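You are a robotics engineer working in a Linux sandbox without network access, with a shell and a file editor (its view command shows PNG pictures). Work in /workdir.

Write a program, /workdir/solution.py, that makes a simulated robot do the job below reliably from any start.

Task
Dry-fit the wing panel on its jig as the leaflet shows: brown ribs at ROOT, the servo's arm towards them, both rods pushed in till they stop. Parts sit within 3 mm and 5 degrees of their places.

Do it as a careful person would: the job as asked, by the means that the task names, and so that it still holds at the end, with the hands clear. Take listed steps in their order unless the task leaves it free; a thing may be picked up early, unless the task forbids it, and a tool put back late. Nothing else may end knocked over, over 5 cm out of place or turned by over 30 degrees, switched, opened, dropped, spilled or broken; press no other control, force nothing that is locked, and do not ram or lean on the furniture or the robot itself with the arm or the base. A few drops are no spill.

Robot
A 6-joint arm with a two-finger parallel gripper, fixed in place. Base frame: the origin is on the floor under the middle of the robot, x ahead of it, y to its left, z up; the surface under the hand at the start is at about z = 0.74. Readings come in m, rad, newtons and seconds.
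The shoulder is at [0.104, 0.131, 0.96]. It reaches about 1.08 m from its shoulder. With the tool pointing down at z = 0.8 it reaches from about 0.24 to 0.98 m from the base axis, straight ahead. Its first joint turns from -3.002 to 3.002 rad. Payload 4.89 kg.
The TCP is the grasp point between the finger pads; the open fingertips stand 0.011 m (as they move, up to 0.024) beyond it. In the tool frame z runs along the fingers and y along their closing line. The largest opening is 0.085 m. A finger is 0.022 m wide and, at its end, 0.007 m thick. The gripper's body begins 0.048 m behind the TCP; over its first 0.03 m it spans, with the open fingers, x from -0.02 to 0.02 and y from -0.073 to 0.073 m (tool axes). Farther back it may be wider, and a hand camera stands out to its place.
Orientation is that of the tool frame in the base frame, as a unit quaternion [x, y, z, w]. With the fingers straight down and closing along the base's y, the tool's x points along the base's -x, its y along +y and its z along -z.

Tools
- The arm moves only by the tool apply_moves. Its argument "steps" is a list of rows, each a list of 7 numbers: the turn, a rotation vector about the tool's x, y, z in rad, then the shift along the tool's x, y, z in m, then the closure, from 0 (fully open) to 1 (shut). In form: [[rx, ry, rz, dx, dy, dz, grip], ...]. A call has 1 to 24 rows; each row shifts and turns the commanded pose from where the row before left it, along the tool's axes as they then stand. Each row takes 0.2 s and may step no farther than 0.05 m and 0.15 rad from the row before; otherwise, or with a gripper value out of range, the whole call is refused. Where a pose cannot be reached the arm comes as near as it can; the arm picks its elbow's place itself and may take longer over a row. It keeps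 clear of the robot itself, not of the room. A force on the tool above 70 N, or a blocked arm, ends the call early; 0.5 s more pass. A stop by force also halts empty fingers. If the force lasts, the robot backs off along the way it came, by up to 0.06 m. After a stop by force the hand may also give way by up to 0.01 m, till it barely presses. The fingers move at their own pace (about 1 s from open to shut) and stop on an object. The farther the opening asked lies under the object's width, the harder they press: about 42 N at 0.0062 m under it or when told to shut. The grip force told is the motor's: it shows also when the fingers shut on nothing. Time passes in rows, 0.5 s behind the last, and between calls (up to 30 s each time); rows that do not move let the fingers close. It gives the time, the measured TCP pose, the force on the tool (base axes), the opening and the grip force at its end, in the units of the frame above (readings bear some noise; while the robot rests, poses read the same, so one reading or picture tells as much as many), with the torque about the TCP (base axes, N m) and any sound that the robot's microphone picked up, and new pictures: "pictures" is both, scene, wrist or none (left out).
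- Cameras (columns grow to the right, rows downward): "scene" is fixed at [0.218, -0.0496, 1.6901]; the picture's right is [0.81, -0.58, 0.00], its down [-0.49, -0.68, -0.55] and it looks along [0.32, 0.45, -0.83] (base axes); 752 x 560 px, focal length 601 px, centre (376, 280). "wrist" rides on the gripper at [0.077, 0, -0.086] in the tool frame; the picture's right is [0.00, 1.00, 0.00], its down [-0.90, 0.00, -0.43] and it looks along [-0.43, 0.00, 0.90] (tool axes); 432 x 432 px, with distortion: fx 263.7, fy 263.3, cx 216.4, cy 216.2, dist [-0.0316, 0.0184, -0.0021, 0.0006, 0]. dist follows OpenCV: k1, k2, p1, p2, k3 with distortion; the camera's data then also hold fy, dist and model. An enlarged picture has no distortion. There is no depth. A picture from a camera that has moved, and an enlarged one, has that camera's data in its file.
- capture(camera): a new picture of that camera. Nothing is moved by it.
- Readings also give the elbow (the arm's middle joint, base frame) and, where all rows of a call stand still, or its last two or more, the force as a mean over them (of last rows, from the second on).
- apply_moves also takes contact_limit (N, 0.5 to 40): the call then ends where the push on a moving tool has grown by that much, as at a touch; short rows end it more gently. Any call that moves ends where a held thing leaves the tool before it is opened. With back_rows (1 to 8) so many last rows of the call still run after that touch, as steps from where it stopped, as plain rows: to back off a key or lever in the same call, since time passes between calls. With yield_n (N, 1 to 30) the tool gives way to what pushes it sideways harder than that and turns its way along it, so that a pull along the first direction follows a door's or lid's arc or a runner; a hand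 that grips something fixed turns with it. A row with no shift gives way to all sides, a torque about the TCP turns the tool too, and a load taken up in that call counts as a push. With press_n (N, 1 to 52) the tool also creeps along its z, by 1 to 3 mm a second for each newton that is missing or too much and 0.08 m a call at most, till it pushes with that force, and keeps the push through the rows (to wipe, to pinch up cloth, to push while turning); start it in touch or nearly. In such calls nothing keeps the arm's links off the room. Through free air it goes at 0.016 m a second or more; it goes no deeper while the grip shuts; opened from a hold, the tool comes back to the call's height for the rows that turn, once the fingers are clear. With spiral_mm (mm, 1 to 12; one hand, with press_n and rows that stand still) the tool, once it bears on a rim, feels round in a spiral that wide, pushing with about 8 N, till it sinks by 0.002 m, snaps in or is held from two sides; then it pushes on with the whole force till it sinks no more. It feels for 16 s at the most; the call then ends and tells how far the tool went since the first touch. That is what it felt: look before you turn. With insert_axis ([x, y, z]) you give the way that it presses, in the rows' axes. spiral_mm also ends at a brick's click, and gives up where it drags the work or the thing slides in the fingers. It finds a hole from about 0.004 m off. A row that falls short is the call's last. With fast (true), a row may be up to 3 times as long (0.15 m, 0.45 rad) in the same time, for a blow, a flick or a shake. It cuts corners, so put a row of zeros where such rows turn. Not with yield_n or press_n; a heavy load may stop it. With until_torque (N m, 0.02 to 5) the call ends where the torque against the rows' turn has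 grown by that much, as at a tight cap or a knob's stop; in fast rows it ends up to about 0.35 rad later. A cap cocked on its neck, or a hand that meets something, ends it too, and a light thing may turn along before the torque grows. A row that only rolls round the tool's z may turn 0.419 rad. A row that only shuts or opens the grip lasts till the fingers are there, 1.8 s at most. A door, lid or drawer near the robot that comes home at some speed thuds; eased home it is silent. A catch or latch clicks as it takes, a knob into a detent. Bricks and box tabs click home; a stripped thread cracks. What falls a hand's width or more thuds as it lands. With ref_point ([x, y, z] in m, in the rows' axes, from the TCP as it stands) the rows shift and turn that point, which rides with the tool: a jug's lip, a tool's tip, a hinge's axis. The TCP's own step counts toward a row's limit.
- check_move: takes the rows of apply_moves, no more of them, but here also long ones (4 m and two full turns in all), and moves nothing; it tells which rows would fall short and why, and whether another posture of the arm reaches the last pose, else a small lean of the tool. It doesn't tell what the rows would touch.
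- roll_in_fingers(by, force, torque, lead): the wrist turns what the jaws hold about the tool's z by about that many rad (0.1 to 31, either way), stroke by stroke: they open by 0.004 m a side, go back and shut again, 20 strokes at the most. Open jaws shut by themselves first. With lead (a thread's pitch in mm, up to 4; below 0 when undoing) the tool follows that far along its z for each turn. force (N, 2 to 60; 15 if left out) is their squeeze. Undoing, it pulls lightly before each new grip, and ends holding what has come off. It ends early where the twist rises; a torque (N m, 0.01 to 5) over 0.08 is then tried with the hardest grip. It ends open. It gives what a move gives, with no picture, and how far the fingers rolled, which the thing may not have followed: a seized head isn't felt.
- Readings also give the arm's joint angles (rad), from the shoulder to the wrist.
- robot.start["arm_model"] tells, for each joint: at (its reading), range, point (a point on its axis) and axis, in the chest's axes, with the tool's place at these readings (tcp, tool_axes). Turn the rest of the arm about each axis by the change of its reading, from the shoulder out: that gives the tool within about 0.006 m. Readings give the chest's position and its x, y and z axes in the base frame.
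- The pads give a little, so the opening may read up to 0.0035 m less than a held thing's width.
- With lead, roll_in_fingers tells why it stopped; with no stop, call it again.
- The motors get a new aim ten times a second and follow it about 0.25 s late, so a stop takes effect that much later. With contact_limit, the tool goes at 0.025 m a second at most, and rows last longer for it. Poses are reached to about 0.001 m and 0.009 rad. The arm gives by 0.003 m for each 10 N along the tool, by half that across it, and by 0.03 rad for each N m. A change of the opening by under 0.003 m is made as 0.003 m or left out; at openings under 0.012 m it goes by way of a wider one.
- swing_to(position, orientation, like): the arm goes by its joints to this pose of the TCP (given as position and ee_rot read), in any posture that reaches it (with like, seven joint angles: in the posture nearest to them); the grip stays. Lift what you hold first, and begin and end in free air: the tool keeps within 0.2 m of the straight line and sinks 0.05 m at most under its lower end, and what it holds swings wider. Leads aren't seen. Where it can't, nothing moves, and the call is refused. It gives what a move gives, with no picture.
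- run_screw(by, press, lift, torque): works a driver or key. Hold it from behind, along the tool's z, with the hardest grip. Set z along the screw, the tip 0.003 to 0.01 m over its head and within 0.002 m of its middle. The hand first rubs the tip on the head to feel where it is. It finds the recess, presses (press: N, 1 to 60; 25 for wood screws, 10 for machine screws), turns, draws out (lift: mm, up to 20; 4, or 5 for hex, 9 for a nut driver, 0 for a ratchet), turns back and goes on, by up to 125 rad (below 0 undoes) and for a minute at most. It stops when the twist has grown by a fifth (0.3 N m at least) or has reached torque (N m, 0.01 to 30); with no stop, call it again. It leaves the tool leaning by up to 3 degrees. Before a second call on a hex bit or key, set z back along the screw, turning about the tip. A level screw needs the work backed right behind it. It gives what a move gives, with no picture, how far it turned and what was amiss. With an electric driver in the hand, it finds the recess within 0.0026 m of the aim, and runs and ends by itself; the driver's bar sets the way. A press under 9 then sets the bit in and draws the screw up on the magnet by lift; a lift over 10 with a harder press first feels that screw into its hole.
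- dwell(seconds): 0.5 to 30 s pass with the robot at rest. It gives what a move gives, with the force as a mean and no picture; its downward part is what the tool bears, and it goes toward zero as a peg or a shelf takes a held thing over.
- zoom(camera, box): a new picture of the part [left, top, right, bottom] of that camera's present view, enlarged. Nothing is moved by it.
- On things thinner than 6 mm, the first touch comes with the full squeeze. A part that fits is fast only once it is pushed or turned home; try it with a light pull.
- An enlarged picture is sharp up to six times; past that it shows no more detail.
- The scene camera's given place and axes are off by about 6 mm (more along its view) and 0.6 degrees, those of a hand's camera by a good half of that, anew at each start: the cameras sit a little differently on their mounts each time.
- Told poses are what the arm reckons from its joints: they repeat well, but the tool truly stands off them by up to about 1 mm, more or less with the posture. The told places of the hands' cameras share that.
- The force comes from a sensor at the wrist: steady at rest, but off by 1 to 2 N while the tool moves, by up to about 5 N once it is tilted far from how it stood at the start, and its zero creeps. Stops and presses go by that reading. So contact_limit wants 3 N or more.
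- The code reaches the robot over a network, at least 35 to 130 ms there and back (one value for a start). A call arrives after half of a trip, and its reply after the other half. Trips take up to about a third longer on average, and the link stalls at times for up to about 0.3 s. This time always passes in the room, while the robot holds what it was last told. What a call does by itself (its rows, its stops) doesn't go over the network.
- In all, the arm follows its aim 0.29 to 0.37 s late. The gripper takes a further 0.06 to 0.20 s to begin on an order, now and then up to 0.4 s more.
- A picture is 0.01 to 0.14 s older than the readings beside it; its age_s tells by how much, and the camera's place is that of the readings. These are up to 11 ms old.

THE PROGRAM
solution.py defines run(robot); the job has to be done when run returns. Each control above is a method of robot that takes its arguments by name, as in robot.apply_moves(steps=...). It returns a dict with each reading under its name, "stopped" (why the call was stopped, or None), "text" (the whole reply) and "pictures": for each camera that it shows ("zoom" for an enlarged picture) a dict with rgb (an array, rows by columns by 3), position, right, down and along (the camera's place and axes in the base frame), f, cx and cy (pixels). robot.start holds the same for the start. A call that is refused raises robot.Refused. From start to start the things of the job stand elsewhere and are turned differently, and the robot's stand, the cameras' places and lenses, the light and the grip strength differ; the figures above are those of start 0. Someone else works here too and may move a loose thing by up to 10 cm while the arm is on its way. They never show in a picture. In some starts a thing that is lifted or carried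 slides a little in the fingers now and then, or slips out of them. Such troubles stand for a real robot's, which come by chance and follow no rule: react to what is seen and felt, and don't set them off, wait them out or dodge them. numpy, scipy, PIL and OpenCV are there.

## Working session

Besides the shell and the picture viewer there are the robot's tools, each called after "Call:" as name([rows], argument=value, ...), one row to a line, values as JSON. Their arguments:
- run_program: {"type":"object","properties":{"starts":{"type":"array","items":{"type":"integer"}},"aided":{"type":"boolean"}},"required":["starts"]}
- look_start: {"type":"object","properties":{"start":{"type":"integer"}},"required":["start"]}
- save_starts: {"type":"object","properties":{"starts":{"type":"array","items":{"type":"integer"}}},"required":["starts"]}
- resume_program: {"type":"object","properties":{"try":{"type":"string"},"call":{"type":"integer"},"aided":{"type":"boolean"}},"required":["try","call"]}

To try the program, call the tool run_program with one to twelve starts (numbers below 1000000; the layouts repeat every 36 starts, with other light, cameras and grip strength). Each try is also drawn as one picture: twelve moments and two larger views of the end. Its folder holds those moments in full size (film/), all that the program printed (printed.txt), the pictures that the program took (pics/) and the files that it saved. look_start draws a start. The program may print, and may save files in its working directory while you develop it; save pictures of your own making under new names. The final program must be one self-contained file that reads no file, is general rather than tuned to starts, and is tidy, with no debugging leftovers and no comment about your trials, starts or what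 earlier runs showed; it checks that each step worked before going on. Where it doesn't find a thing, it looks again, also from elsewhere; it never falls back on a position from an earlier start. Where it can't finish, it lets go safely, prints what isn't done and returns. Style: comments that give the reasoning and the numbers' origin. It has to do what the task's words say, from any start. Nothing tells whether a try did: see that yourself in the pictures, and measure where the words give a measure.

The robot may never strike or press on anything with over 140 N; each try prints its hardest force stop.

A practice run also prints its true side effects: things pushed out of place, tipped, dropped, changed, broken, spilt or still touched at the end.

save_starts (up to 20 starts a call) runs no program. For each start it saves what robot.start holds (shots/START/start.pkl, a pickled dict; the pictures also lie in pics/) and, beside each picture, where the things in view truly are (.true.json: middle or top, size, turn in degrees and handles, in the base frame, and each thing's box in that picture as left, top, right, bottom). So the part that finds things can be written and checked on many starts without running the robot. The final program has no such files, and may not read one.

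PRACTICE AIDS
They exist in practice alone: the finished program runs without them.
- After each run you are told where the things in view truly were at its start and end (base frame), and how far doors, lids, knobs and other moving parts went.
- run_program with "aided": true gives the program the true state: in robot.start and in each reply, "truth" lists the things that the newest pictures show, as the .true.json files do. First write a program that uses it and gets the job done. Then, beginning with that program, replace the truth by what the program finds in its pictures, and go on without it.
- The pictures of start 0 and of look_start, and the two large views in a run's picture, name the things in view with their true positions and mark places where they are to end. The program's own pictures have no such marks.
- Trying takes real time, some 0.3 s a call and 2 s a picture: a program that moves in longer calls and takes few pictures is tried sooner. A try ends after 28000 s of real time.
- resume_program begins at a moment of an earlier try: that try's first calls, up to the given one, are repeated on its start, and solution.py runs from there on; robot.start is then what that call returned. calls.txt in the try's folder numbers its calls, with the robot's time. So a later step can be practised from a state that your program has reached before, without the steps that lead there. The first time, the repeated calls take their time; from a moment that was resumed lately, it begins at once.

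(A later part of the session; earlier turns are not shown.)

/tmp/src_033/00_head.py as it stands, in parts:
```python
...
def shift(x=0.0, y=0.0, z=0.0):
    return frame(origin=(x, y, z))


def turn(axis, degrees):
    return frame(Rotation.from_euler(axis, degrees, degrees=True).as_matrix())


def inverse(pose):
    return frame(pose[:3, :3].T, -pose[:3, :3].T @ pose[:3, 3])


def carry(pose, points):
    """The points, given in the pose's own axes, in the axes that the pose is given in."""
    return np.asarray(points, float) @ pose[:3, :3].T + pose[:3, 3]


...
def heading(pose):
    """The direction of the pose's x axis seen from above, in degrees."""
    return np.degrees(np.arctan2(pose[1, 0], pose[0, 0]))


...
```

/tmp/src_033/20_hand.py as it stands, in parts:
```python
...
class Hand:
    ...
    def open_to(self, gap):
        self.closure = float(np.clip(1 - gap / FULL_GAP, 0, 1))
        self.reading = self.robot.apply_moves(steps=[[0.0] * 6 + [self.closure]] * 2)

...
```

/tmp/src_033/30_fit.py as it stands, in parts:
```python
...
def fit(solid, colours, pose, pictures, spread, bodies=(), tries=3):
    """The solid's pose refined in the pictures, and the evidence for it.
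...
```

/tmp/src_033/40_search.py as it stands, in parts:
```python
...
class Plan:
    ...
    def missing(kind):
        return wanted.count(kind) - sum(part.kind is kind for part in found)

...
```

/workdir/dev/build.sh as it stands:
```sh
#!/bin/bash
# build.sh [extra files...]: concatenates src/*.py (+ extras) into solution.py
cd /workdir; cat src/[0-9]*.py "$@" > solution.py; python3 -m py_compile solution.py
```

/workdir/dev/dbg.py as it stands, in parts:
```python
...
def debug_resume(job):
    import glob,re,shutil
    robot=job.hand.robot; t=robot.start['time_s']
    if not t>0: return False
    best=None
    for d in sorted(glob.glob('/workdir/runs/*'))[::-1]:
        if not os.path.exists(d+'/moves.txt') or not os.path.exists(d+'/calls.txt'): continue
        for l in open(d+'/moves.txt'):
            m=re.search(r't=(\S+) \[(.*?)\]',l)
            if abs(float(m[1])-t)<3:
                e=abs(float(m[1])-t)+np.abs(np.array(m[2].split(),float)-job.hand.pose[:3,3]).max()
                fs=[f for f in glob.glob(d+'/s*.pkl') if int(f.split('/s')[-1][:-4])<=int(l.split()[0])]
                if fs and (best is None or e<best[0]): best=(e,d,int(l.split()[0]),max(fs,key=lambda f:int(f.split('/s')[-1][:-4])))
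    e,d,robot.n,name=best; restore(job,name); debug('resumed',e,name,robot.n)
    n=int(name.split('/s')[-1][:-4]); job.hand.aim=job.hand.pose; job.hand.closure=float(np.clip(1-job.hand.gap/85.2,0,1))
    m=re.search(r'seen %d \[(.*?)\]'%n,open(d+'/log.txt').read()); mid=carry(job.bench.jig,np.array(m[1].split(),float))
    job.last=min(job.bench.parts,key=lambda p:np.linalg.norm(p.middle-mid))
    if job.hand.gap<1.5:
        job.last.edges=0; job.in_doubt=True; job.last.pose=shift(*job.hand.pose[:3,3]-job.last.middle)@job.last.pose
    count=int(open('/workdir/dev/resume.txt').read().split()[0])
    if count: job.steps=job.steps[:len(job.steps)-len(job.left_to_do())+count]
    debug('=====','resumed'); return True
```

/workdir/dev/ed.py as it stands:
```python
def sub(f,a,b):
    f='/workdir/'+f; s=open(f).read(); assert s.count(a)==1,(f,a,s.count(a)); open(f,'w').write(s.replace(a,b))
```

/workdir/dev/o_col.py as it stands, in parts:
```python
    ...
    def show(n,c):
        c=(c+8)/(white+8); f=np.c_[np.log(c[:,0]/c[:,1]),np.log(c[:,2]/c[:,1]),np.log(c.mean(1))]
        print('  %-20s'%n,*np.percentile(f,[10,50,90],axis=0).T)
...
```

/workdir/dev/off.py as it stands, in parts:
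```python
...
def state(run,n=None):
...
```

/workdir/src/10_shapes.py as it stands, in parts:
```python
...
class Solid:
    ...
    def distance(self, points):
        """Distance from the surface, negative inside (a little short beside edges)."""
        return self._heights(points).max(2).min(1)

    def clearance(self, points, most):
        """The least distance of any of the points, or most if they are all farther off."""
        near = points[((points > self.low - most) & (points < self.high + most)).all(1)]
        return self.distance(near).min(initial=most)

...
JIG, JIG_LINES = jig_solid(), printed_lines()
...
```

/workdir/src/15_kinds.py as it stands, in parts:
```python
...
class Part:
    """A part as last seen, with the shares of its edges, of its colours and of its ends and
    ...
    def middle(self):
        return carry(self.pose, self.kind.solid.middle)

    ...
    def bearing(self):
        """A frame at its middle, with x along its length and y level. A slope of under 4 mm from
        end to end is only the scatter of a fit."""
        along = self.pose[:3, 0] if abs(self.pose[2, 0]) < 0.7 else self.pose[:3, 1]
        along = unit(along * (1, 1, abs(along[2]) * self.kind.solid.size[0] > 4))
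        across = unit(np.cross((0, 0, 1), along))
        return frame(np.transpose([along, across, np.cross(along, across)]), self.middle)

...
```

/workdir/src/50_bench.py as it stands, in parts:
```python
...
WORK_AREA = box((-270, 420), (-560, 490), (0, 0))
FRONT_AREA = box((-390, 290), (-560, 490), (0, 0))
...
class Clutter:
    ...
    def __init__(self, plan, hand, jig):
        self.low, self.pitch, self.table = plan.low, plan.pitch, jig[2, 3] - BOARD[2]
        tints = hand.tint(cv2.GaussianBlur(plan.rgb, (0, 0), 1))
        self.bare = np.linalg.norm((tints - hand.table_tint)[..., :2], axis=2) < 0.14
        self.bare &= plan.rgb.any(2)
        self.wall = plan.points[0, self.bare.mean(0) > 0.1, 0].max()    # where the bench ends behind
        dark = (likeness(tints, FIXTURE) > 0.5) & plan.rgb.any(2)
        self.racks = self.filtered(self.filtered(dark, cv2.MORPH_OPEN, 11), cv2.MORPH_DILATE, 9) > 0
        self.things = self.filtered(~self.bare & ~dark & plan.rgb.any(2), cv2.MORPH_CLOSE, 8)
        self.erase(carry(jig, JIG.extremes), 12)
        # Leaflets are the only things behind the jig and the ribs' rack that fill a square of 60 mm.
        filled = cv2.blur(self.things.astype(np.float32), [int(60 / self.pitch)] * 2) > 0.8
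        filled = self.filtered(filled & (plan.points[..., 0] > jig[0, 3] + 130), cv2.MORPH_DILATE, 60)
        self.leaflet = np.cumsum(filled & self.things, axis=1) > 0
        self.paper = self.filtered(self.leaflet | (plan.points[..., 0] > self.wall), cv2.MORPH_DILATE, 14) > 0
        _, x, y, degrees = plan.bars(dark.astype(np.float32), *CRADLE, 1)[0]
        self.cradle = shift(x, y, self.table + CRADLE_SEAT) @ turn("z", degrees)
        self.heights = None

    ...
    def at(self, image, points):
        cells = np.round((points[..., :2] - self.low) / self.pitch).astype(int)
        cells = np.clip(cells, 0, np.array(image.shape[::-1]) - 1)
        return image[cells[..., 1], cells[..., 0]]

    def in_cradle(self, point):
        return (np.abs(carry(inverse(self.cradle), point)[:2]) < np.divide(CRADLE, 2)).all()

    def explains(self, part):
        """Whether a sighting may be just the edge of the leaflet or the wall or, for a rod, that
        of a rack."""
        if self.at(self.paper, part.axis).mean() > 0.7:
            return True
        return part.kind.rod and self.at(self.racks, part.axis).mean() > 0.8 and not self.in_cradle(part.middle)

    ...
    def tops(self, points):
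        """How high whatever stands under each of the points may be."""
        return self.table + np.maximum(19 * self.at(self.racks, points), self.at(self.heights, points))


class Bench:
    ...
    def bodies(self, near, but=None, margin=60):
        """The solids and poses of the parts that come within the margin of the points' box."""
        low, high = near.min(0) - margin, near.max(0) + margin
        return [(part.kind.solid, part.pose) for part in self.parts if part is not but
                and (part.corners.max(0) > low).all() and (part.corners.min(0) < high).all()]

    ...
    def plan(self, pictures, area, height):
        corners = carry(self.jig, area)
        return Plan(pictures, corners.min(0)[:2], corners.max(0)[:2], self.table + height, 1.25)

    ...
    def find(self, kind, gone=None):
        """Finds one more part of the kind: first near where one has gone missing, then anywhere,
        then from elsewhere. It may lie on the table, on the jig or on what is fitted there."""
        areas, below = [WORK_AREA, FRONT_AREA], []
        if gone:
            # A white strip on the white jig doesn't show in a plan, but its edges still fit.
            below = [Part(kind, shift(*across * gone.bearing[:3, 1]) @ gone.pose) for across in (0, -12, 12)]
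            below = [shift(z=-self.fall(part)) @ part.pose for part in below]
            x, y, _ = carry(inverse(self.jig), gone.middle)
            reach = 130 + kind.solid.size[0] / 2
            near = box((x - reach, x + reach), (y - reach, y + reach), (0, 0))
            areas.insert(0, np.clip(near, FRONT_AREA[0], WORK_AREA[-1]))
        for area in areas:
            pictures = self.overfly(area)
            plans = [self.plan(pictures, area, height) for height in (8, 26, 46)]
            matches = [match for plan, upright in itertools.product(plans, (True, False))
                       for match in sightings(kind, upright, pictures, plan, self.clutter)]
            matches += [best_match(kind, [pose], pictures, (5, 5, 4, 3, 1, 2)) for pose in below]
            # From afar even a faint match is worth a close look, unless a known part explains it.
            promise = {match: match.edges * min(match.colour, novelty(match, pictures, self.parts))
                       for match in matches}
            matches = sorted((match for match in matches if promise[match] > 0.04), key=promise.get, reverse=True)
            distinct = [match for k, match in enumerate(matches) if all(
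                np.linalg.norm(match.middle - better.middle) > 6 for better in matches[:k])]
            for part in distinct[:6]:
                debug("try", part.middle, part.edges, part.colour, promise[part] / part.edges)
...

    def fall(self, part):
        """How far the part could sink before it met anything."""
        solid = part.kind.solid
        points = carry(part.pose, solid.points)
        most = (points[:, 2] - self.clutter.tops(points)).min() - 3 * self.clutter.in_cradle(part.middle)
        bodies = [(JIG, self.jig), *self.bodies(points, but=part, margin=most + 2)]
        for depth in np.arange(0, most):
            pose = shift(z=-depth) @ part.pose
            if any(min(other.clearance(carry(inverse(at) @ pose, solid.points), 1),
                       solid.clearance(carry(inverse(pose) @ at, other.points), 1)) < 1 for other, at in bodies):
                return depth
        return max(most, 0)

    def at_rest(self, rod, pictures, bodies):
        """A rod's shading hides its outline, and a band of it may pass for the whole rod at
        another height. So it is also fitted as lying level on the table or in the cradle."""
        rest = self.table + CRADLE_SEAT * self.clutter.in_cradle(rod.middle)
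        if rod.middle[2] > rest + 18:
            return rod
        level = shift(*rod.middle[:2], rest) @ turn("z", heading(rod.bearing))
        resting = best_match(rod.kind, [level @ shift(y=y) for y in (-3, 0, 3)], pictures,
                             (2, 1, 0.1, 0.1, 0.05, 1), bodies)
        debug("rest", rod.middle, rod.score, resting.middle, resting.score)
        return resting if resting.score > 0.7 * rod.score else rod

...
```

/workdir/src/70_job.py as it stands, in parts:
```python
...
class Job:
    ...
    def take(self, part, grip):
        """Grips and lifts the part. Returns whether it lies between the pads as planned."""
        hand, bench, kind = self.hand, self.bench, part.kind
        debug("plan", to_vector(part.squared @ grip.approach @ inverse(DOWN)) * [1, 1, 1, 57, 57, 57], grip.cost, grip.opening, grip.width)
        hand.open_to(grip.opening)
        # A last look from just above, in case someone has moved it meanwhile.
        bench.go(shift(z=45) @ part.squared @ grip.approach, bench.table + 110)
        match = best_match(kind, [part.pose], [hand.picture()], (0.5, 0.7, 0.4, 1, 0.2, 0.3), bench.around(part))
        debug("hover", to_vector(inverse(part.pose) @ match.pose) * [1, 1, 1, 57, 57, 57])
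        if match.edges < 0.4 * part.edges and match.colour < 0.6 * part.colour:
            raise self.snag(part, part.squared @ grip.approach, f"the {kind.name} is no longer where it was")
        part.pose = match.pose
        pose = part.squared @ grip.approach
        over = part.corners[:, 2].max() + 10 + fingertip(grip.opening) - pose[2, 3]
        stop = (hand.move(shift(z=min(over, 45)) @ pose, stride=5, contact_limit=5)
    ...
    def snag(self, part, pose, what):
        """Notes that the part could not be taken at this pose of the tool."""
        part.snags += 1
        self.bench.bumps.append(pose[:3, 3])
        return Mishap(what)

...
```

View /workdir/runs/041_start48/plan.png

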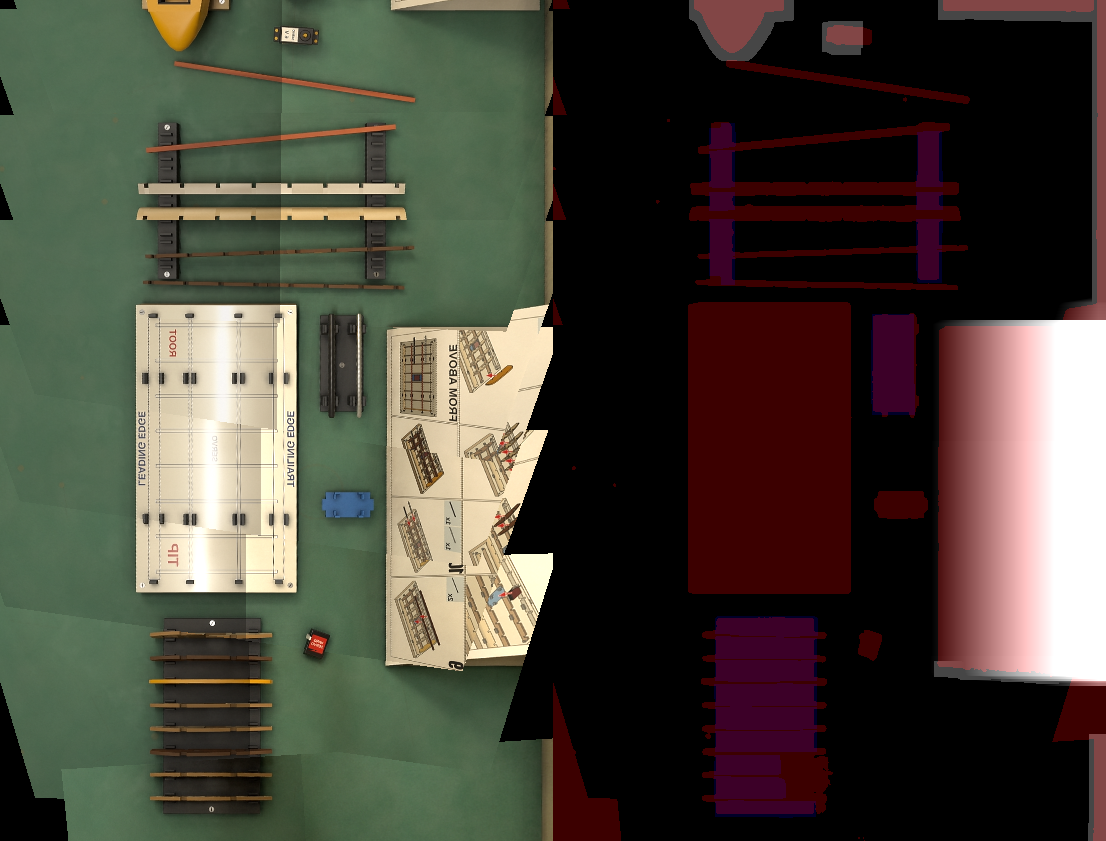

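```bash
cd /workdir && cat > /tmp/e3.py <<'EOF'
import sys; sys.path.insert(0,'dev')
from ed import sub
B='src/50_bench.py'; J='src/70_job.py'
sub(B,'''        self.leaflet = np.cumsum(filled & self.things, axis=1) > 0
''','''        self.leaflet = np.cumsum(filled & self.things, axis=1) > 0
        # Another job's leaflet may stand in line with ours at the map's edge, and hardly show.
        rim = np.abs(plan.points[..., 1] - plan.points[..., 1].mean()) > len(self.bare) * self.pitch / 2 - 30
        self.leaflet |= rim & (plan.points[..., 0] > jig[0, 3] + 200)
''')
sub(B,'''        if self.at(self.paper, part.axis).mean() > 0.7:
''','''        if self.at(self.paper, part.axis).mean() > 0.7 or part.middle[0] > self.wall - 60:
''')
sub(B,'''        areas, below = [WORK_AREA, FRONT_AREA], []
        if gone:
            # A white strip on the white jig doesn't show in a plan, but its edges still fit.
            below = [Part(kind, shift(*across * gone.bearing[:3, 1]) @ gone.pose) for across in (0, -12, 12)]
            below = [shift(z=-self.fall(part)) @ part.pose for part in below]
''','''        # A white strip on the white jig doesn't show in a plan, but its edges still fit where it
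        # is likely to be: in its place, or under the spot where it went missing.
        areas, likely = [WORK_AREA, FRONT_AREA], [self.jig @ place for place in kind.places]
        if gone:
            beside = [Part(kind, shift(*across * gone.bearing[:3, 1]) @ gone.pose) for across in (0, -12, 12)]
            likely += [shift(z=-self.fall(part)) @ part.pose for part in beside]
''')
sub(B,'for pose in below]','for pose in likely]')
a=open(B).read(); i=a.index('    def fall(self'); k=a.index('    def at_rest(')
open(B,'w').write(a[:i]+'''    def fall(self, part):
        """How far the part could sink before it met anything; the more of its two halves, since
        a touch at one end would not hold it up."""
        solid = part.kind.solid
        points = carry(part.pose, solid.points)
        free = points[:, 2] - self.clutter.tops(points) - 3 * self.clutter.in_cradle(part.middle)
        others = [(JIG, self.jig), *self.bodies(points, but=part, margin=free.max() + 2)]
        rims = np.vstack([carry(pose, other.points) for other, pose in others])
        # Its own edges may come down on something, or its faces on something's edges.
        for depth in np.arange(max(free.min(), 0) + 10, -1, -1):
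            for other, pose in others:
                free[other.distance(carry(inverse(pose), points - (0, 0, depth)), 1) < 1] = depth
        return 0

'''+a[k:])
a=open(B).read(); i=a.index('    def fall(self'); k=a.index('    def at_rest(')
open(B,'w').write(a[:i]+'''    def fall(self, part):
        """How far the part could sink before both of its halves were held up."""
        solid, falls = part.kind.solid, []
        for side in (-1, 1):
            def half(points):
                return points[side * (points[:, 0] - solid.middle[0]) > -0.1 * solid.size[0]]

            points = carry(part.pose, half(solid.points))
            most = (points[:, 2] - self.clutter.tops(points)).min() - 3 * self.clutter.in_cradle(part.middle)
            others = [(JIG, self.jig), *self.bodies(points, but=part, margin=most + 2)]
            rims = np.vstack([carry(pose, other.points) for other, pose in others])
            depth = 0
            # Its edges may come down on something, or its faces on something's edges.
            while (depth < most and solid.clearance(half(carry(inverse(part.pose), rims + (0, 0, depth))), 1) >= 1
                   and all(other.clearance(carry(inverse(pose), points - (0, 0, depth)), 1) >= 1 for other, pose in others)):
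                depth += 1
            falls.append(depth)
        return max(falls)

'''+a[k:])
sub('dev/dbg.py',"job.last.pose=shift(*job.hand.pose[:3,3]-job.last.middle)@job.last.pose","job.last.pose=shift(*job.hand.pose[:3,3]-(0,0,45))@turn('z',heading(job.hand.pose)+180)@shift(*-job.last.kind.solid.middle)")
EOF
python3 /tmp/e3.py; dev/build.sh dev/dbg.py; cat > dev/o_fall.py <<'EOF'
import sys; sys.path.insert(0,'/workdir/dev')
from off import *
import re
for run in sys.argv[1:]:
  for d in sorted(glob.glob('/workdir/runs/'+run+'*')):
    out=[]; t=time.time()
    for l in open(d+'/log.txt'):
        m=re.match(r'seen (\d+) \[(.*?)\] (h\S+) tilt (\d+) (\S+).*?(?:TRUE .*?\[(.*?)\]|$)',l)
        if not m: continue
        j=state(os.path.basename(d),int(m[1])); mid=carry(j.bench.jig,np.array(m[2].split(),float)); p=min(j.bench.parts,key=lambda p:np.linalg.norm(p.middle-mid))
        f=j.bench.fall(p); err=np.abs(np.array((m[6] or '0').split(),float)).max()*('servo' not in p.kind.name)
        if f>=3 or err>5: out.append('%s:%s f%d err%d'%(m[1],p.kind.name[:5],f,err))
    print(os.path.basename(d),'%.0fs'%(time.time()-t),*out[:12],sep=' | ')
EOF
python3 dev/o_fall.py 044 041 033_start44
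```

```text
044_start48 | 7s | 414:trail f9 err15 | 443:trail f5 err16 | 460:trail f4 err16 | 476:trail f5 err16 | 535:trail f5 err16 | 552:trail f5 err16 | 568:trail f7 err16 | 585:trail f6 err16 | 701:trail f4 err16 | 717:trail f3 err16 | 733:trail f2 err16 | 749:trail f2 err16
041_start45 | 20s | 380:servo f14 err0 | 409:servo f14 err0 | 828:pale  f0 err10 | 863:pale  f0 err11
041_start46 | 24s | 289:servo f15 err0
041_start47 | 28s | 380:trail f12 err15 | 391:trail f12 err15 | 407:trail f13 err15 | 418:trail f13 err15 | 471:trail f9 err18 | 487:trail f10 err19 | 503:trail f12 err20 | 519:trail f12 err20 | 623:trail f12 err21 | 639:trail f14 err24 | 655:trail f14 err24 | 677:trail f14 err24
041_start48 | 15s | 420:trail f7 err16 | 437:trail f5 err14 | 454:trail f5 err14 | 471:trail f6 err14 | 576:trail f5 err14 | 593:trail f5 err14 | 610:trail f6 err14 | 627:trail f6 err14 | 725:trail f3 err15 | 742:trail f3 err15 | 781:trail f19 err20 | 803:trail f13 err16
033_start44 | 7s | 406:servo f14 err0
```

```bash
cd /workdir && cat > /tmp/e3.py <<'EOF'
import sys; sys.path.insert(0,'dev')
from ed import sub
B='src/50_bench.py'; J='src/70_job.py'
sub(B,'''        """How high whatever stands under each of the points may be."""
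        return self.table + np.maximum(19 * self.at(self.racks, points), self.at(self.heights, points))
''','''        """How high whatever stands under each of the points may be: a part may have hidden a rack."""
        return self.table + np.maximum(18 * ~self.at(self.bare, points), self.at(self.heights, points))
''')
sub(B,'- 3 * self.clutter.in_cradle(part.middle)','- 4 * self.clutter.in_cradle(part.middle)')
sub(J,'''            hand.open_to(grip.opening)
            raise self.snag(part, pose, f"the fingers shut on nothing''','''            hand.open_to(grip.opening)
            part.snags += 1             # this counts twice
            raise self.snag(part, pose, f"the fingers shut on nothing''')
EOF
python3 /tmp/e3.py; dev/build.sh dev/dbg.py; python3 dev/o_fall.py 041_start46 041_start48 032_start38
```

```text
041_start46 | 23s
041_start48 | 14s | 420:trail f7 err16 | 437:trail f5 err14 | 454:trail f5 err14 | 471:trail f6 err14 | 576:trail f5 err14 | 593:trail f5 err14 | 610:trail f6 err14 | 627:trail f6 err14 | 725:trail f3 err15 | 742:trail f3 err15 | 781:trail f19 err20 | 803:trail f13 err16
032_start38 | 12s
```

Call:
resume_program(try="041_start48", call=374, aided=true)

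```text
start 48: the program ran to its end; ended at 713 s after 76 calls; force stops 0; side effects: none; picture: runs/045_start48/film.png
truly, at the start (base frame, m): tip plate middle [0.569, 0.671, 0.766], turned -90.0 degrees; pale rib middle [0.569, 0.816, 0.762], turned -90.0 degrees; pale rib middle [0.569, 0.787, 0.762], turned -90.0 degrees; pale rib middle [0.569, 0.729, 0.762], turned -90.0 degrees; pale rib middle [0.569, 0.7, 0.762], turned -90.0 degrees; pale rib middle [0.569, 0.613, 0.762], turned -90.0 degrees; root rib middle [0.569, 0.758, 0.762], turned -90.0 degrees; root rib middle [0.569, 0.642, 0.762], turned -90.0 degrees; slotted spar middle [0.646, 0.175, 0.747], turned 1.0 degrees; slotted spar middle [0.654, 0.135, 0.759], turned -2.0 degrees; leading edge strip middle [0.644, 0.086, 0.76], turned 0.0 degrees; trailing edge strip middle [0.644, 0.055, 0.758], turned 0.0 degrees; top spar middle [0.673, -0.078, 0.743], turned 9.0 degrees; top spar middle [0.643, -0.007, 0.755], turned -5.0 degrees; wing joiner rod middle [0.717, 0.275, 0.764], turned -90.0 degrees; locating rod middle [0.751, 0.275, 0.763], turned -90.0 degrees
truly, at the end (base frame, m): tip plate middle [0.569, 0.671, 0.766], turned -90.0 degrees; pale rib middle [0.569, 0.816, 0.762], turned -90.0 degrees; pale rib middle [0.569, 0.787, 0.762], turned -90.0 degrees; pale rib middle [0.569, 0.7, 0.762], turned -90.0 degrees; pale rib middle [0.569, 0.613, 0.762], turned -90.0 degrees; root rib middle [0.569, 0.642, 0.762], turned -90.0 degrees; slotted spar middle [0.543, 0.38, 0.765], turned 90.0 degrees; slotted spar middle [0.603, 0.38, 0.765], turned 90.0 degrees; leading edge strip middle [0.498, 0.38, 0.766], turned -90.0 degrees; trailing edge strip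 middle [0.653, 0.38, 0.764], turned -90.0 degrees; top spar middle [0.673, -0.078, 0.743], turned 9.0 degrees; top spar middle [0.643, -0.007, 0.755], turned -5.0 degrees; wing joiner rod middle [0.717, 0.275, 0.764], turned -90.0 degrees; locating rod middle [0.751, 0.275, 0.763], turned -90.0 degrees; servo mount middle [0.739, 0.45, 0.758], turned -90.0 degrees; flat wing servo middle [0.701, 0.624, 0.753], turned -161.0 degrees
The wing panel is dry-fitted.
```

```bash
cd /workdir && python3 dev/sum.py 045 -w1200 | cut -c1-160; echo "0.6 3" > dev/drop.txt && dev/build.sh dev/dbg.py dev/drop.py
```

```text
## 045_start48 drops 0 
```

Call:
run_program(starts=[49,50,51,52], aided=true)

```text
start 49: the program ran to its end; ended at 632 s after 391 calls; force stops 0; side effects: none; picture: runs/046_start49/film.png
truly, at the start (base frame, m): pale rib middle [0.569, 0.816, 0.762], turned -90.0 degrees; pale rib middle [0.569, 0.787, 0.762], turned -90.0 degrees; pale rib middle [0.569, 0.729, 0.762], turned -90.0 degrees; pale rib middle [0.569, 0.7, 0.762], turned -90.0 degrees; root rib middle [0.569, 0.758, 0.762], turned -90.0 degrees; slotted spar middle [0.652, 0.161, 0.759], turned 1.0 degrees; slotted spar middle [0.637, 0.137, 0.759], turned 1.0 degrees; leading edge strip middle [0.644, 0.086, 0.76], turned 0.0 degrees; trailing edge strip middle [0.644, 0.055, 0.758], turned 0.0 degrees; top spar middle [0.644, 0.024, 0.755], turned 0.0 degrees; top spar middle [0.649, -0.04, 0.743], turned 177.0 degrees; wing joiner rod middle [0.717, 0.275, 0.764], turned -90.0 degrees; locating rod middle [0.751, 0.275, 0.763], turned -90.0 degrees; servo mount middle [0.739, 0.45, 0.758], turned -90.0 degrees; flat wing servo middle [0.723,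 0.592, 0.753], turned 52.0 degrees
truly, at the end (base frame, m): tip plate middle [0.569, 0.671, 0.766], turned -90.0 degrees; pale rib middle [0.569, 0.729, 0.762], turned -90.0 degrees; pale rib middle [0.569, 0.7, 0.762], turned -90.0 degrees; pale rib middle [0.569, 0.613, 0.762], turned -90.0 degrees; root rib middle [0.569, 0.758, 0.762], turned -90.0 degrees; root rib middle [0.569, 0.642, 0.762], turned -90.0 degrees; slotted spar middle [0.543, 0.38, 0.765], turned 90.0 degrees; slotted spar middle [0.603, 0.38, 0.765], turned 90.0 degrees; leading edge strip middle [0.498, 0.38, 0.766], turned -90.0 degrees; trailing edge strip middle [0.653, 0.38, 0.764], turned -90.0 degrees; top spar middle [0.644, 0.024, 0.755], turned 0.0 degrees; top spar middle [0.649, -0.04, 0.743], turned 177.0 degrees; wing joiner rod middle [0.717, 0.275, 0.764], turned -90.0 degrees; locating rod middle [0.751, 0.275, 0.763], turned -90.0 degrees; servo mount middle [0.573, 0.388, 0.774], turned 86.0 degrees; flat wing servo middle [0.58, 0.407, 0.771], turned -71.0 degrees
Trying again: the servo tray is not between the fingers.
Trying again: the servo is not between the fingers.
Stopped: no further servo is to be seen. Not fitted: servo, brown rib, brown rib, pale rib, pale rib, pale rib, pale rib, pale rib, tip plate, top spar, top spar, black rod, steel rod.

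start 50: the program ran to its end; ended at 2646 s after 1621 calls; force stops 0; side effects: none; picture: runs/046_start50/film.png
truly, at the start (base frame, m): tip plate middle [0.619, 0.671, 0.766], turned -90.0 degrees; pale rib middle [0.619, 0.816, 0.762], turned -90.0 degrees; pale rib middle [0.619, 0.787, 0.762], turned -90.0 degrees; pale rib middle [0.619, 0.729, 0.762], turned -90.0 degrees; pale rib middle [0.619, 0.7, 0.762], turned -90.0 degrees; pale rib middle [0.619, 0.613, 0.762], turned -90.0 degrees; root rib middle [0.619, 0.758, 0.762], turned -90.0 degrees; root rib middle [0.619, 0.642, 0.762], turned -90.0 degrees; slotted spar middle [0.694, 0.148, 0.759], turned 0.0 degrees; slotted spar middle [0.694, 0.117, 0.759], turned 0.0 degrees; leading edge strip middle [0.694, 0.086, 0.76], turned 0.0 degrees; trailing edge strip middle [0.694, 0.055, 0.758], turned 0.0 degrees; top spar middle [0.673, -0.07, 0.743], turned 170.0 degrees; top spar middle [0.694, 0.018, 0.755], turned -3.0 degrees; wing joiner rod middle [0.767, 0.275, 0.764], turned -90.0 degrees; locating rod middle [0.801, 0.275, 0.763], turned -90.0 degrees
truly, at the end (base frame, m): tip plate middle [0.626, 0.534, 0.776], turned -90.0 degrees; pale rib middle [0.626, 0.49, 0.772], turned -90.0 degrees; pale rib middle [0.626, 0.446, 0.772], turned -90.0 degrees; pale rib middle [0.626, 0.402, 0.772], turned -90.0 degrees; pale rib middle [0.626, 0.358, 0.772], turned -90.0 degrees; pale rib middle [0.626, 0.314, 0.772], turned -90.0 degrees; root rib middle [0.626, 0.271, 0.772], turned -90.0 degrees; root rib middle [0.626, 0.227, 0.772], turned -90.0 degrees; slotted spar middle [0.593, 0.38, 0.765], turned 90.0 degrees; slotted spar middle [0.653, 0.38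, 0.765], turned 90.0 degrees; leading edge strip middle [0.548, 0.38, 0.766], turned -90.0 degrees; trailing edge strip middle [0.703, 0.38, 0.764], turned -90.0 degrees; top spar middle [0.653, 0.376, 0.777], turned 90.0 degrees; top spar middle [0.593, 0.376, 0.782], turned 90.0 degrees; wing joiner rod middle [0.607, 0.247, 0.77], turned 90.0 degrees; locating rod middle [0.671, 0.248, 0.767], turned 90.0 degrees
Trying again: the slotted spar is not between the fingers.
Trying again: the leading edge strip is not between the fingers.
Trying again: the servo tray is not between the fingers.
Trying again: the servo is not between the fingers.
Trying again: the brown rib is not between the fingers.
Trying again: the pale rib is not between the fingers.
Trying again: the tip plate is not between the fingers.
Trying again: the top spar is not between the fingers.
Trying again: the steel rod is not between the fingers.
The wing panel is dry-fitted.

start 51: the program ran to its end; ended at 1791 s after 1062 calls; force stops 0; side effects: none; picture: runs/046_start51/film.png
truly, at the start (base frame, m): tip plate middle [0.569, 0.671, 0.766], turned -90.0 degrees; pale rib middle [0.569, 0.816, 0.762], turned -90.0 degrees; pale rib middle [0.569, 0.787, 0.762], turned -90.0 degrees; pale rib middle [0.569, 0.729, 0.762], turned -90.0 degrees; pale rib middle [0.569, 0.7, 0.762], turned -90.0 degrees; pale rib middle [0.569, 0.613, 0.762], turned -90.0 degrees; root rib middle [0.569, 0.758, 0.762], turned -90.0 degrees; root rib middle [0.569, 0.642, 0.762], turned -90.0 degrees; slotted spar middle [0.644, 0.148, 0.759], turned 0.0 degrees; slotted spar middle [0.644, 0.117, 0.759], turned 0.0 degrees; leading edge strip middle [0.644, 0.086, 0.76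], turned 0.0 degrees; trailing edge strip middle [0.644, 0.055, 0.758], turned 0.0 degrees; top spar middle [0.644, 0.024, 0.755], turned 0.0 degrees; top spar middle [0.729, -0.041, 0.752], turned -163.0 degrees; wing joiner rod middle [0.717, 0.275, 0.764], turned -90.0 degrees; locating rod middle [0.751, 0.275, 0.763], turned -90.0 degrees
truly, at the end (base frame, m): tip plate middle [0.569, 0.671, 0.766], turned -90.0 degrees; pale rib middle [0.569, 0.816, 0.762], turned -90.0 degrees; pale rib middle [0.569, 0.787, 0.762], turned -90.0 degrees; pale rib middle [0.569, 0.729, 0.762], turned -90.0 degrees; pale rib middle [0.569, 0.7, 0.762], turned -90.0 degrees; pale rib middle [0.569, 0.613, 0.762], turned -90.0 degrees; root rib middle [0.569, 0.758, 0.762], turned -90.0 degrees; root rib middle [0.569, 0.642, 0.762], turned -90.0 degrees; slotted spar middle [0.543, 0.38, 0.765], turned 90.0 degrees; slotted spar middle [0.603, 0.38, 0.765], turned 90.0 degrees; leading edge strip middle [0.498, 0.38, 0.766], turned -90.0 degrees; trailing edge strip middle [0.652, 0.38, 0.764], turned -90.0 degrees; top spar middle [0.644, 0.024, 0.755], turned 0.0 degrees; top spar middle [0.729, -0.041, 0.752], turned -163.0 degrees; wing joiner rod middle [0.717, 0.275, 0.764], turned -90.0 degrees; locating rod middle [0.751, 0.275, 0.763], turned -90.0 degrees
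Trying again: the slotted spar is not between the fingers.
Trying again: the leading edge strip is not between the fingers.
Trying again: the servo tray is not between the fingers.
Trying again: the fingers met something on their way down to the servo tray.
Stopped: the servo tray could not be fitted. Not fitted: servo tray, servo, brown rib, brown rib, pale rib, pale rib, pale rib, pale rib, pale rib, tip plate, top spar, top spar, black rod, steel rod.

start 52: the program ran to its end; ended at 2214 s after 1393 calls; force stops 0; side effects: none; picture: runs/046_start52/film.png
truly, at the start (base frame, m): tip plate middle [0.569, 0.571, 0.766], turned -90.0 degrees; pale rib middle [0.569, 0.716, 0.762], turned -90.0 degrees; pale rib middle [0.569, 0.687, 0.762], turned -90.0 degrees; pale rib middle [0.569, 0.629, 0.762], turned -90.0 degrees; pale rib middle [0.569, 0.6, 0.762], turned -90.0 degrees; pale rib middle [0.569, 0.513, 0.762], turned -90.0 degrees; root rib middle [0.569, 0.658, 0.762], turned -90.0 degrees; root rib middle [0.569, 0.542, 0.762], turned -90.0 degrees; slotted spar middle [0.593, 0.046, 0.755], turned 179.0 degrees; slotted spar middle [0.644, 0.017, 0.759], turned 0.0 degrees; leading edge strip middle [0.644, -0.014, 0.76], turned 0.0 degrees; trailing edge strip middle [0.652, -0.186, 0.746], turned 175.0 degrees; top spar middle [0.644, -0.076, 0.755], turned 0.0 degrees; top spar middle [0.76, -0.12, 0.755], turned -6.0 degrees; wing joiner rod middle [0.717, 0.175, 0.764], turned -90.0 degrees; locating rod middle [0.751, 0.175, 0.763], turned -90.0 degrees
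truly, at the end (base frame, m): tip plate middle [0.569, 0.571, 0.766], turned -90.0 degrees; pale rib middle [0.569, 0.716, 0.762], turned -90.0 degrees; pale rib middle [0.569, 0.687, 0.762], turned -90.0 degrees; pale rib middle [0.569, 0.629, 0.762], turned -90.0 degrees; pale rib middle [0.569, 0.6, 0.762], turned -90.0 degrees; pale rib middle [0.575, 0.214, 0.772], turned -90.0 degrees; root rib middle [0.575, 0.17, 0.77], turned 90.0 degrees; root rib middle [0.575, 0.126, 0.772], turned -90.0 degrees; slotted spar middle [0.543, 0.28, 0.765], turned -90.0 degrees; slotted spar middle [0.603, 0.28, 0.765], turned 90.0 degrees; leading edge strip middle [0.498, 0.28, 0.766], turned -90.0 degrees; trailing edge strip middle [0.653, 0.28, 0.764], turned -90.0 degrees; top spar middle [0.644, -0.076, 0.755], turned 0.0 degrees; top spar middle [0.76, -0.12, 0.755], turned -6.0 degrees; wing joiner rod middle [0.717, 0.175, 0.764], turned -90.0 degrees; locating rod middle [0.751, 0.175, 0.763], turned -90.0 degrees
Trying again: the servo tray is not between the fingers.
Trying again: the servo is no longer where it was.
Trying again: the servo is not between the fingers.
Trying again: the brown rib is not between the fingers.
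Trying again: the fingers shut on nothing at the brown rib.
Trying again: the brown rib will not go into its place.
Trying again: the pale rib is not between the fingers.
Stopped: the brown rib could not be fitted. Not fitted: brown rib, pale rib, pale rib, pale rib, pale rib, tip plate, top spar, top spar, black rod, steel rod.
```

```bash
cd /workdir; python3 dev/sum.py 046 -q -w700 | cut -c1-150
```

```text
## 046_start49 drops 2 TROUBLE
= servo 266
  270 (148 212 -5) h52 t0 e.36: 
  290 (148 212 -5) h52 t0 e.35: DROP !lost x x x x x x TROUBLE no further servo is to be seen
## 046_start50 drops 18 
= brown rib 563
  569 (-5 378 3) h0 t0 e.58: 
  584 (-5 378 4) h0 t0 e.59: DROP !lost ? 
  616 (0 56 16) h0 t90 e.56: topple stopped in row 16: the held thing l !lost ? 
  645 (-216 133 -15) h67 t90 e.60: 
  659 (-216 133 -15) h67 t90 e.61: topple stopped in row 16: the held thing l !lost ? 
  692 (-137 -163 -15) h103 t91 e.64: topple stopped in row 16: the held thing l !lost ? 
  722 (-116 135 -3) h-107 t0 e.54: d0.0 
  748 (0 -109 13) h0 t0 e.46 m0.6:
## 046_start51 drops 4 TROUBLE
= slotted spar 126
  132 (69 -262 1) h0 t0 e.60: 
  144 (68 -263 0) h0 t0 e.60: DROP !lost ? 
  181 (48 -93 1) h60 t90 e.59: 
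  201 (-165 0 -15) h89 t92 e.61: 
  213 (-165 0 -15) h89 t92 e.61: topple None 4.30 
  241 (-164 0 -11) h90 t0 e.62: d0.7 
  270 (28 0 6) h90 t0 e.55 m0.3:
= servo tray 395
  399 (163 70 0) h0 t0 e.52: DROP !lost ? 
  428 (173 42 -7) h0 t0 e.44: 
  456 (173 41 -7) h0 t0 e.42: ! fingers met something on their way down  
  467 (173 41 -7) h0 t0 e.41: ! fingers met something on their way down  
  478 (173 41 -7) h0 t0 e.43: ! fingers met something on their way down  
  489 (173 42 -7) h0 t0 e.43: ! fingers met something on their way down  
  550 (173 42 -7) h0 t0 e.42: ! fingers met something on their way down  
  561 (173 41 -7) h0 t0 e.43: ! fingers met something on their way down  
  572 (173 41 -7) h0 t0 e.38: ! fingers met something on their way down  
  583 (173 41 -7) h0 t0 e.43: ! fingers met something on their way down  
  644 (173 41 -7) h0 t0 e.44: ! f
## 046_start52 drops 6 TROUBLE
= servo 237
  241 (168 144 -5) h-73 t1 e.34: 
  261 (169 144 -5) h-73 t1 e.36: ! servo is no longer where it was x ? 
  284 (181 227 -6) h-71 t1 e.30: 
  302 (-164 0 -6) h-89 t1 e.33: DROP !lost ? 
  331 (-2 -1 25) h-89 t0 e.35 m1.1:
= brown rib 416
  422 (-4 378 4) h0 t0 e.62: 
  437 (-5 378 4) h0 t0 e.63: DROP !lost ? 
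  467 (-4 254 0) h-1 t89 e.58: 
  482 (-4 254 0) h-1 t89 e.59: ! fingers shut on nothing at the brown rib 
  497 (-4 247 0) h-4 t87 e.41 ERR2: aside pale rib 
  521 (-4 248 0) h-3 t88 e.36 ERR2: 
  545 (-219 2 -2) h90 t2 e.28 ERR2: d0.8 
  571 (1 -110 15) h0 t2 e.28 m2.8 ERR3: d6.3 d5.7 d1.3 
  609 (2 -110 15) h0 t2 e.28 m3.5 ERR3: d7.2 d7.0 d7.0 d7.0 d7.0 d7.0 d6.9 d6.9 ! brown rib will not go into its place 
  674 (-219 -2 -3) h90 t1 e.29 ERR2: 
  688 (-220 -2 -2) h90 t1 e.27 ERR2: d1.6 
  712 (3 -110 15) h0 t2 e.30 m3.0 ERR3: d6.5 d6.4 d6.4 d1.3 
  752 (0 -110 16) h0 t1 e.28 m2.3 ERR4: d1.7 
  778 (1 -110 15) h0 t2 
= pale rib 1077
  1082 (-5 320 4) h0 t0 e.57: AUDIT brown rib [0.9  1.29 2.49] 
  1107 (1 -110 15) h0 t2 e.27 m2.4 ERR3: DROP !lost ? 
  1137 (1 -110 18) h0 t5 e.32 m5.2 ERR6: d9.7 d9.4 d9.4 d8.0 d4.6 ! brown rib will not go into its place 
  1194 (-165 -1 -2) h90 t1 e.27 ERR2: 
  1214 (-165 -1 -3) h90 t1 e.27 ERR2: d1.2 
  1246 (1 -110 16) h0 t2 e.27 m3.1 ERR4: d7.5 d1.9 
  1272 (0 -110 16) h0 t1 e.26 m3.0 ERR3: d2.3 d2.3 
  1306 (1 -110 16) h0 t1 e.28 m2.8 ERR4: d1.9 d1.8 
  1342 (0 -110 15) h0 t1 e.29 m2.3 ERR2: d1.0 
  1368 (0 -110 15) h0 t1 e.28 m2.5 ERR3: d1.1 TROUBLE the brown rib could not be fitted
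```

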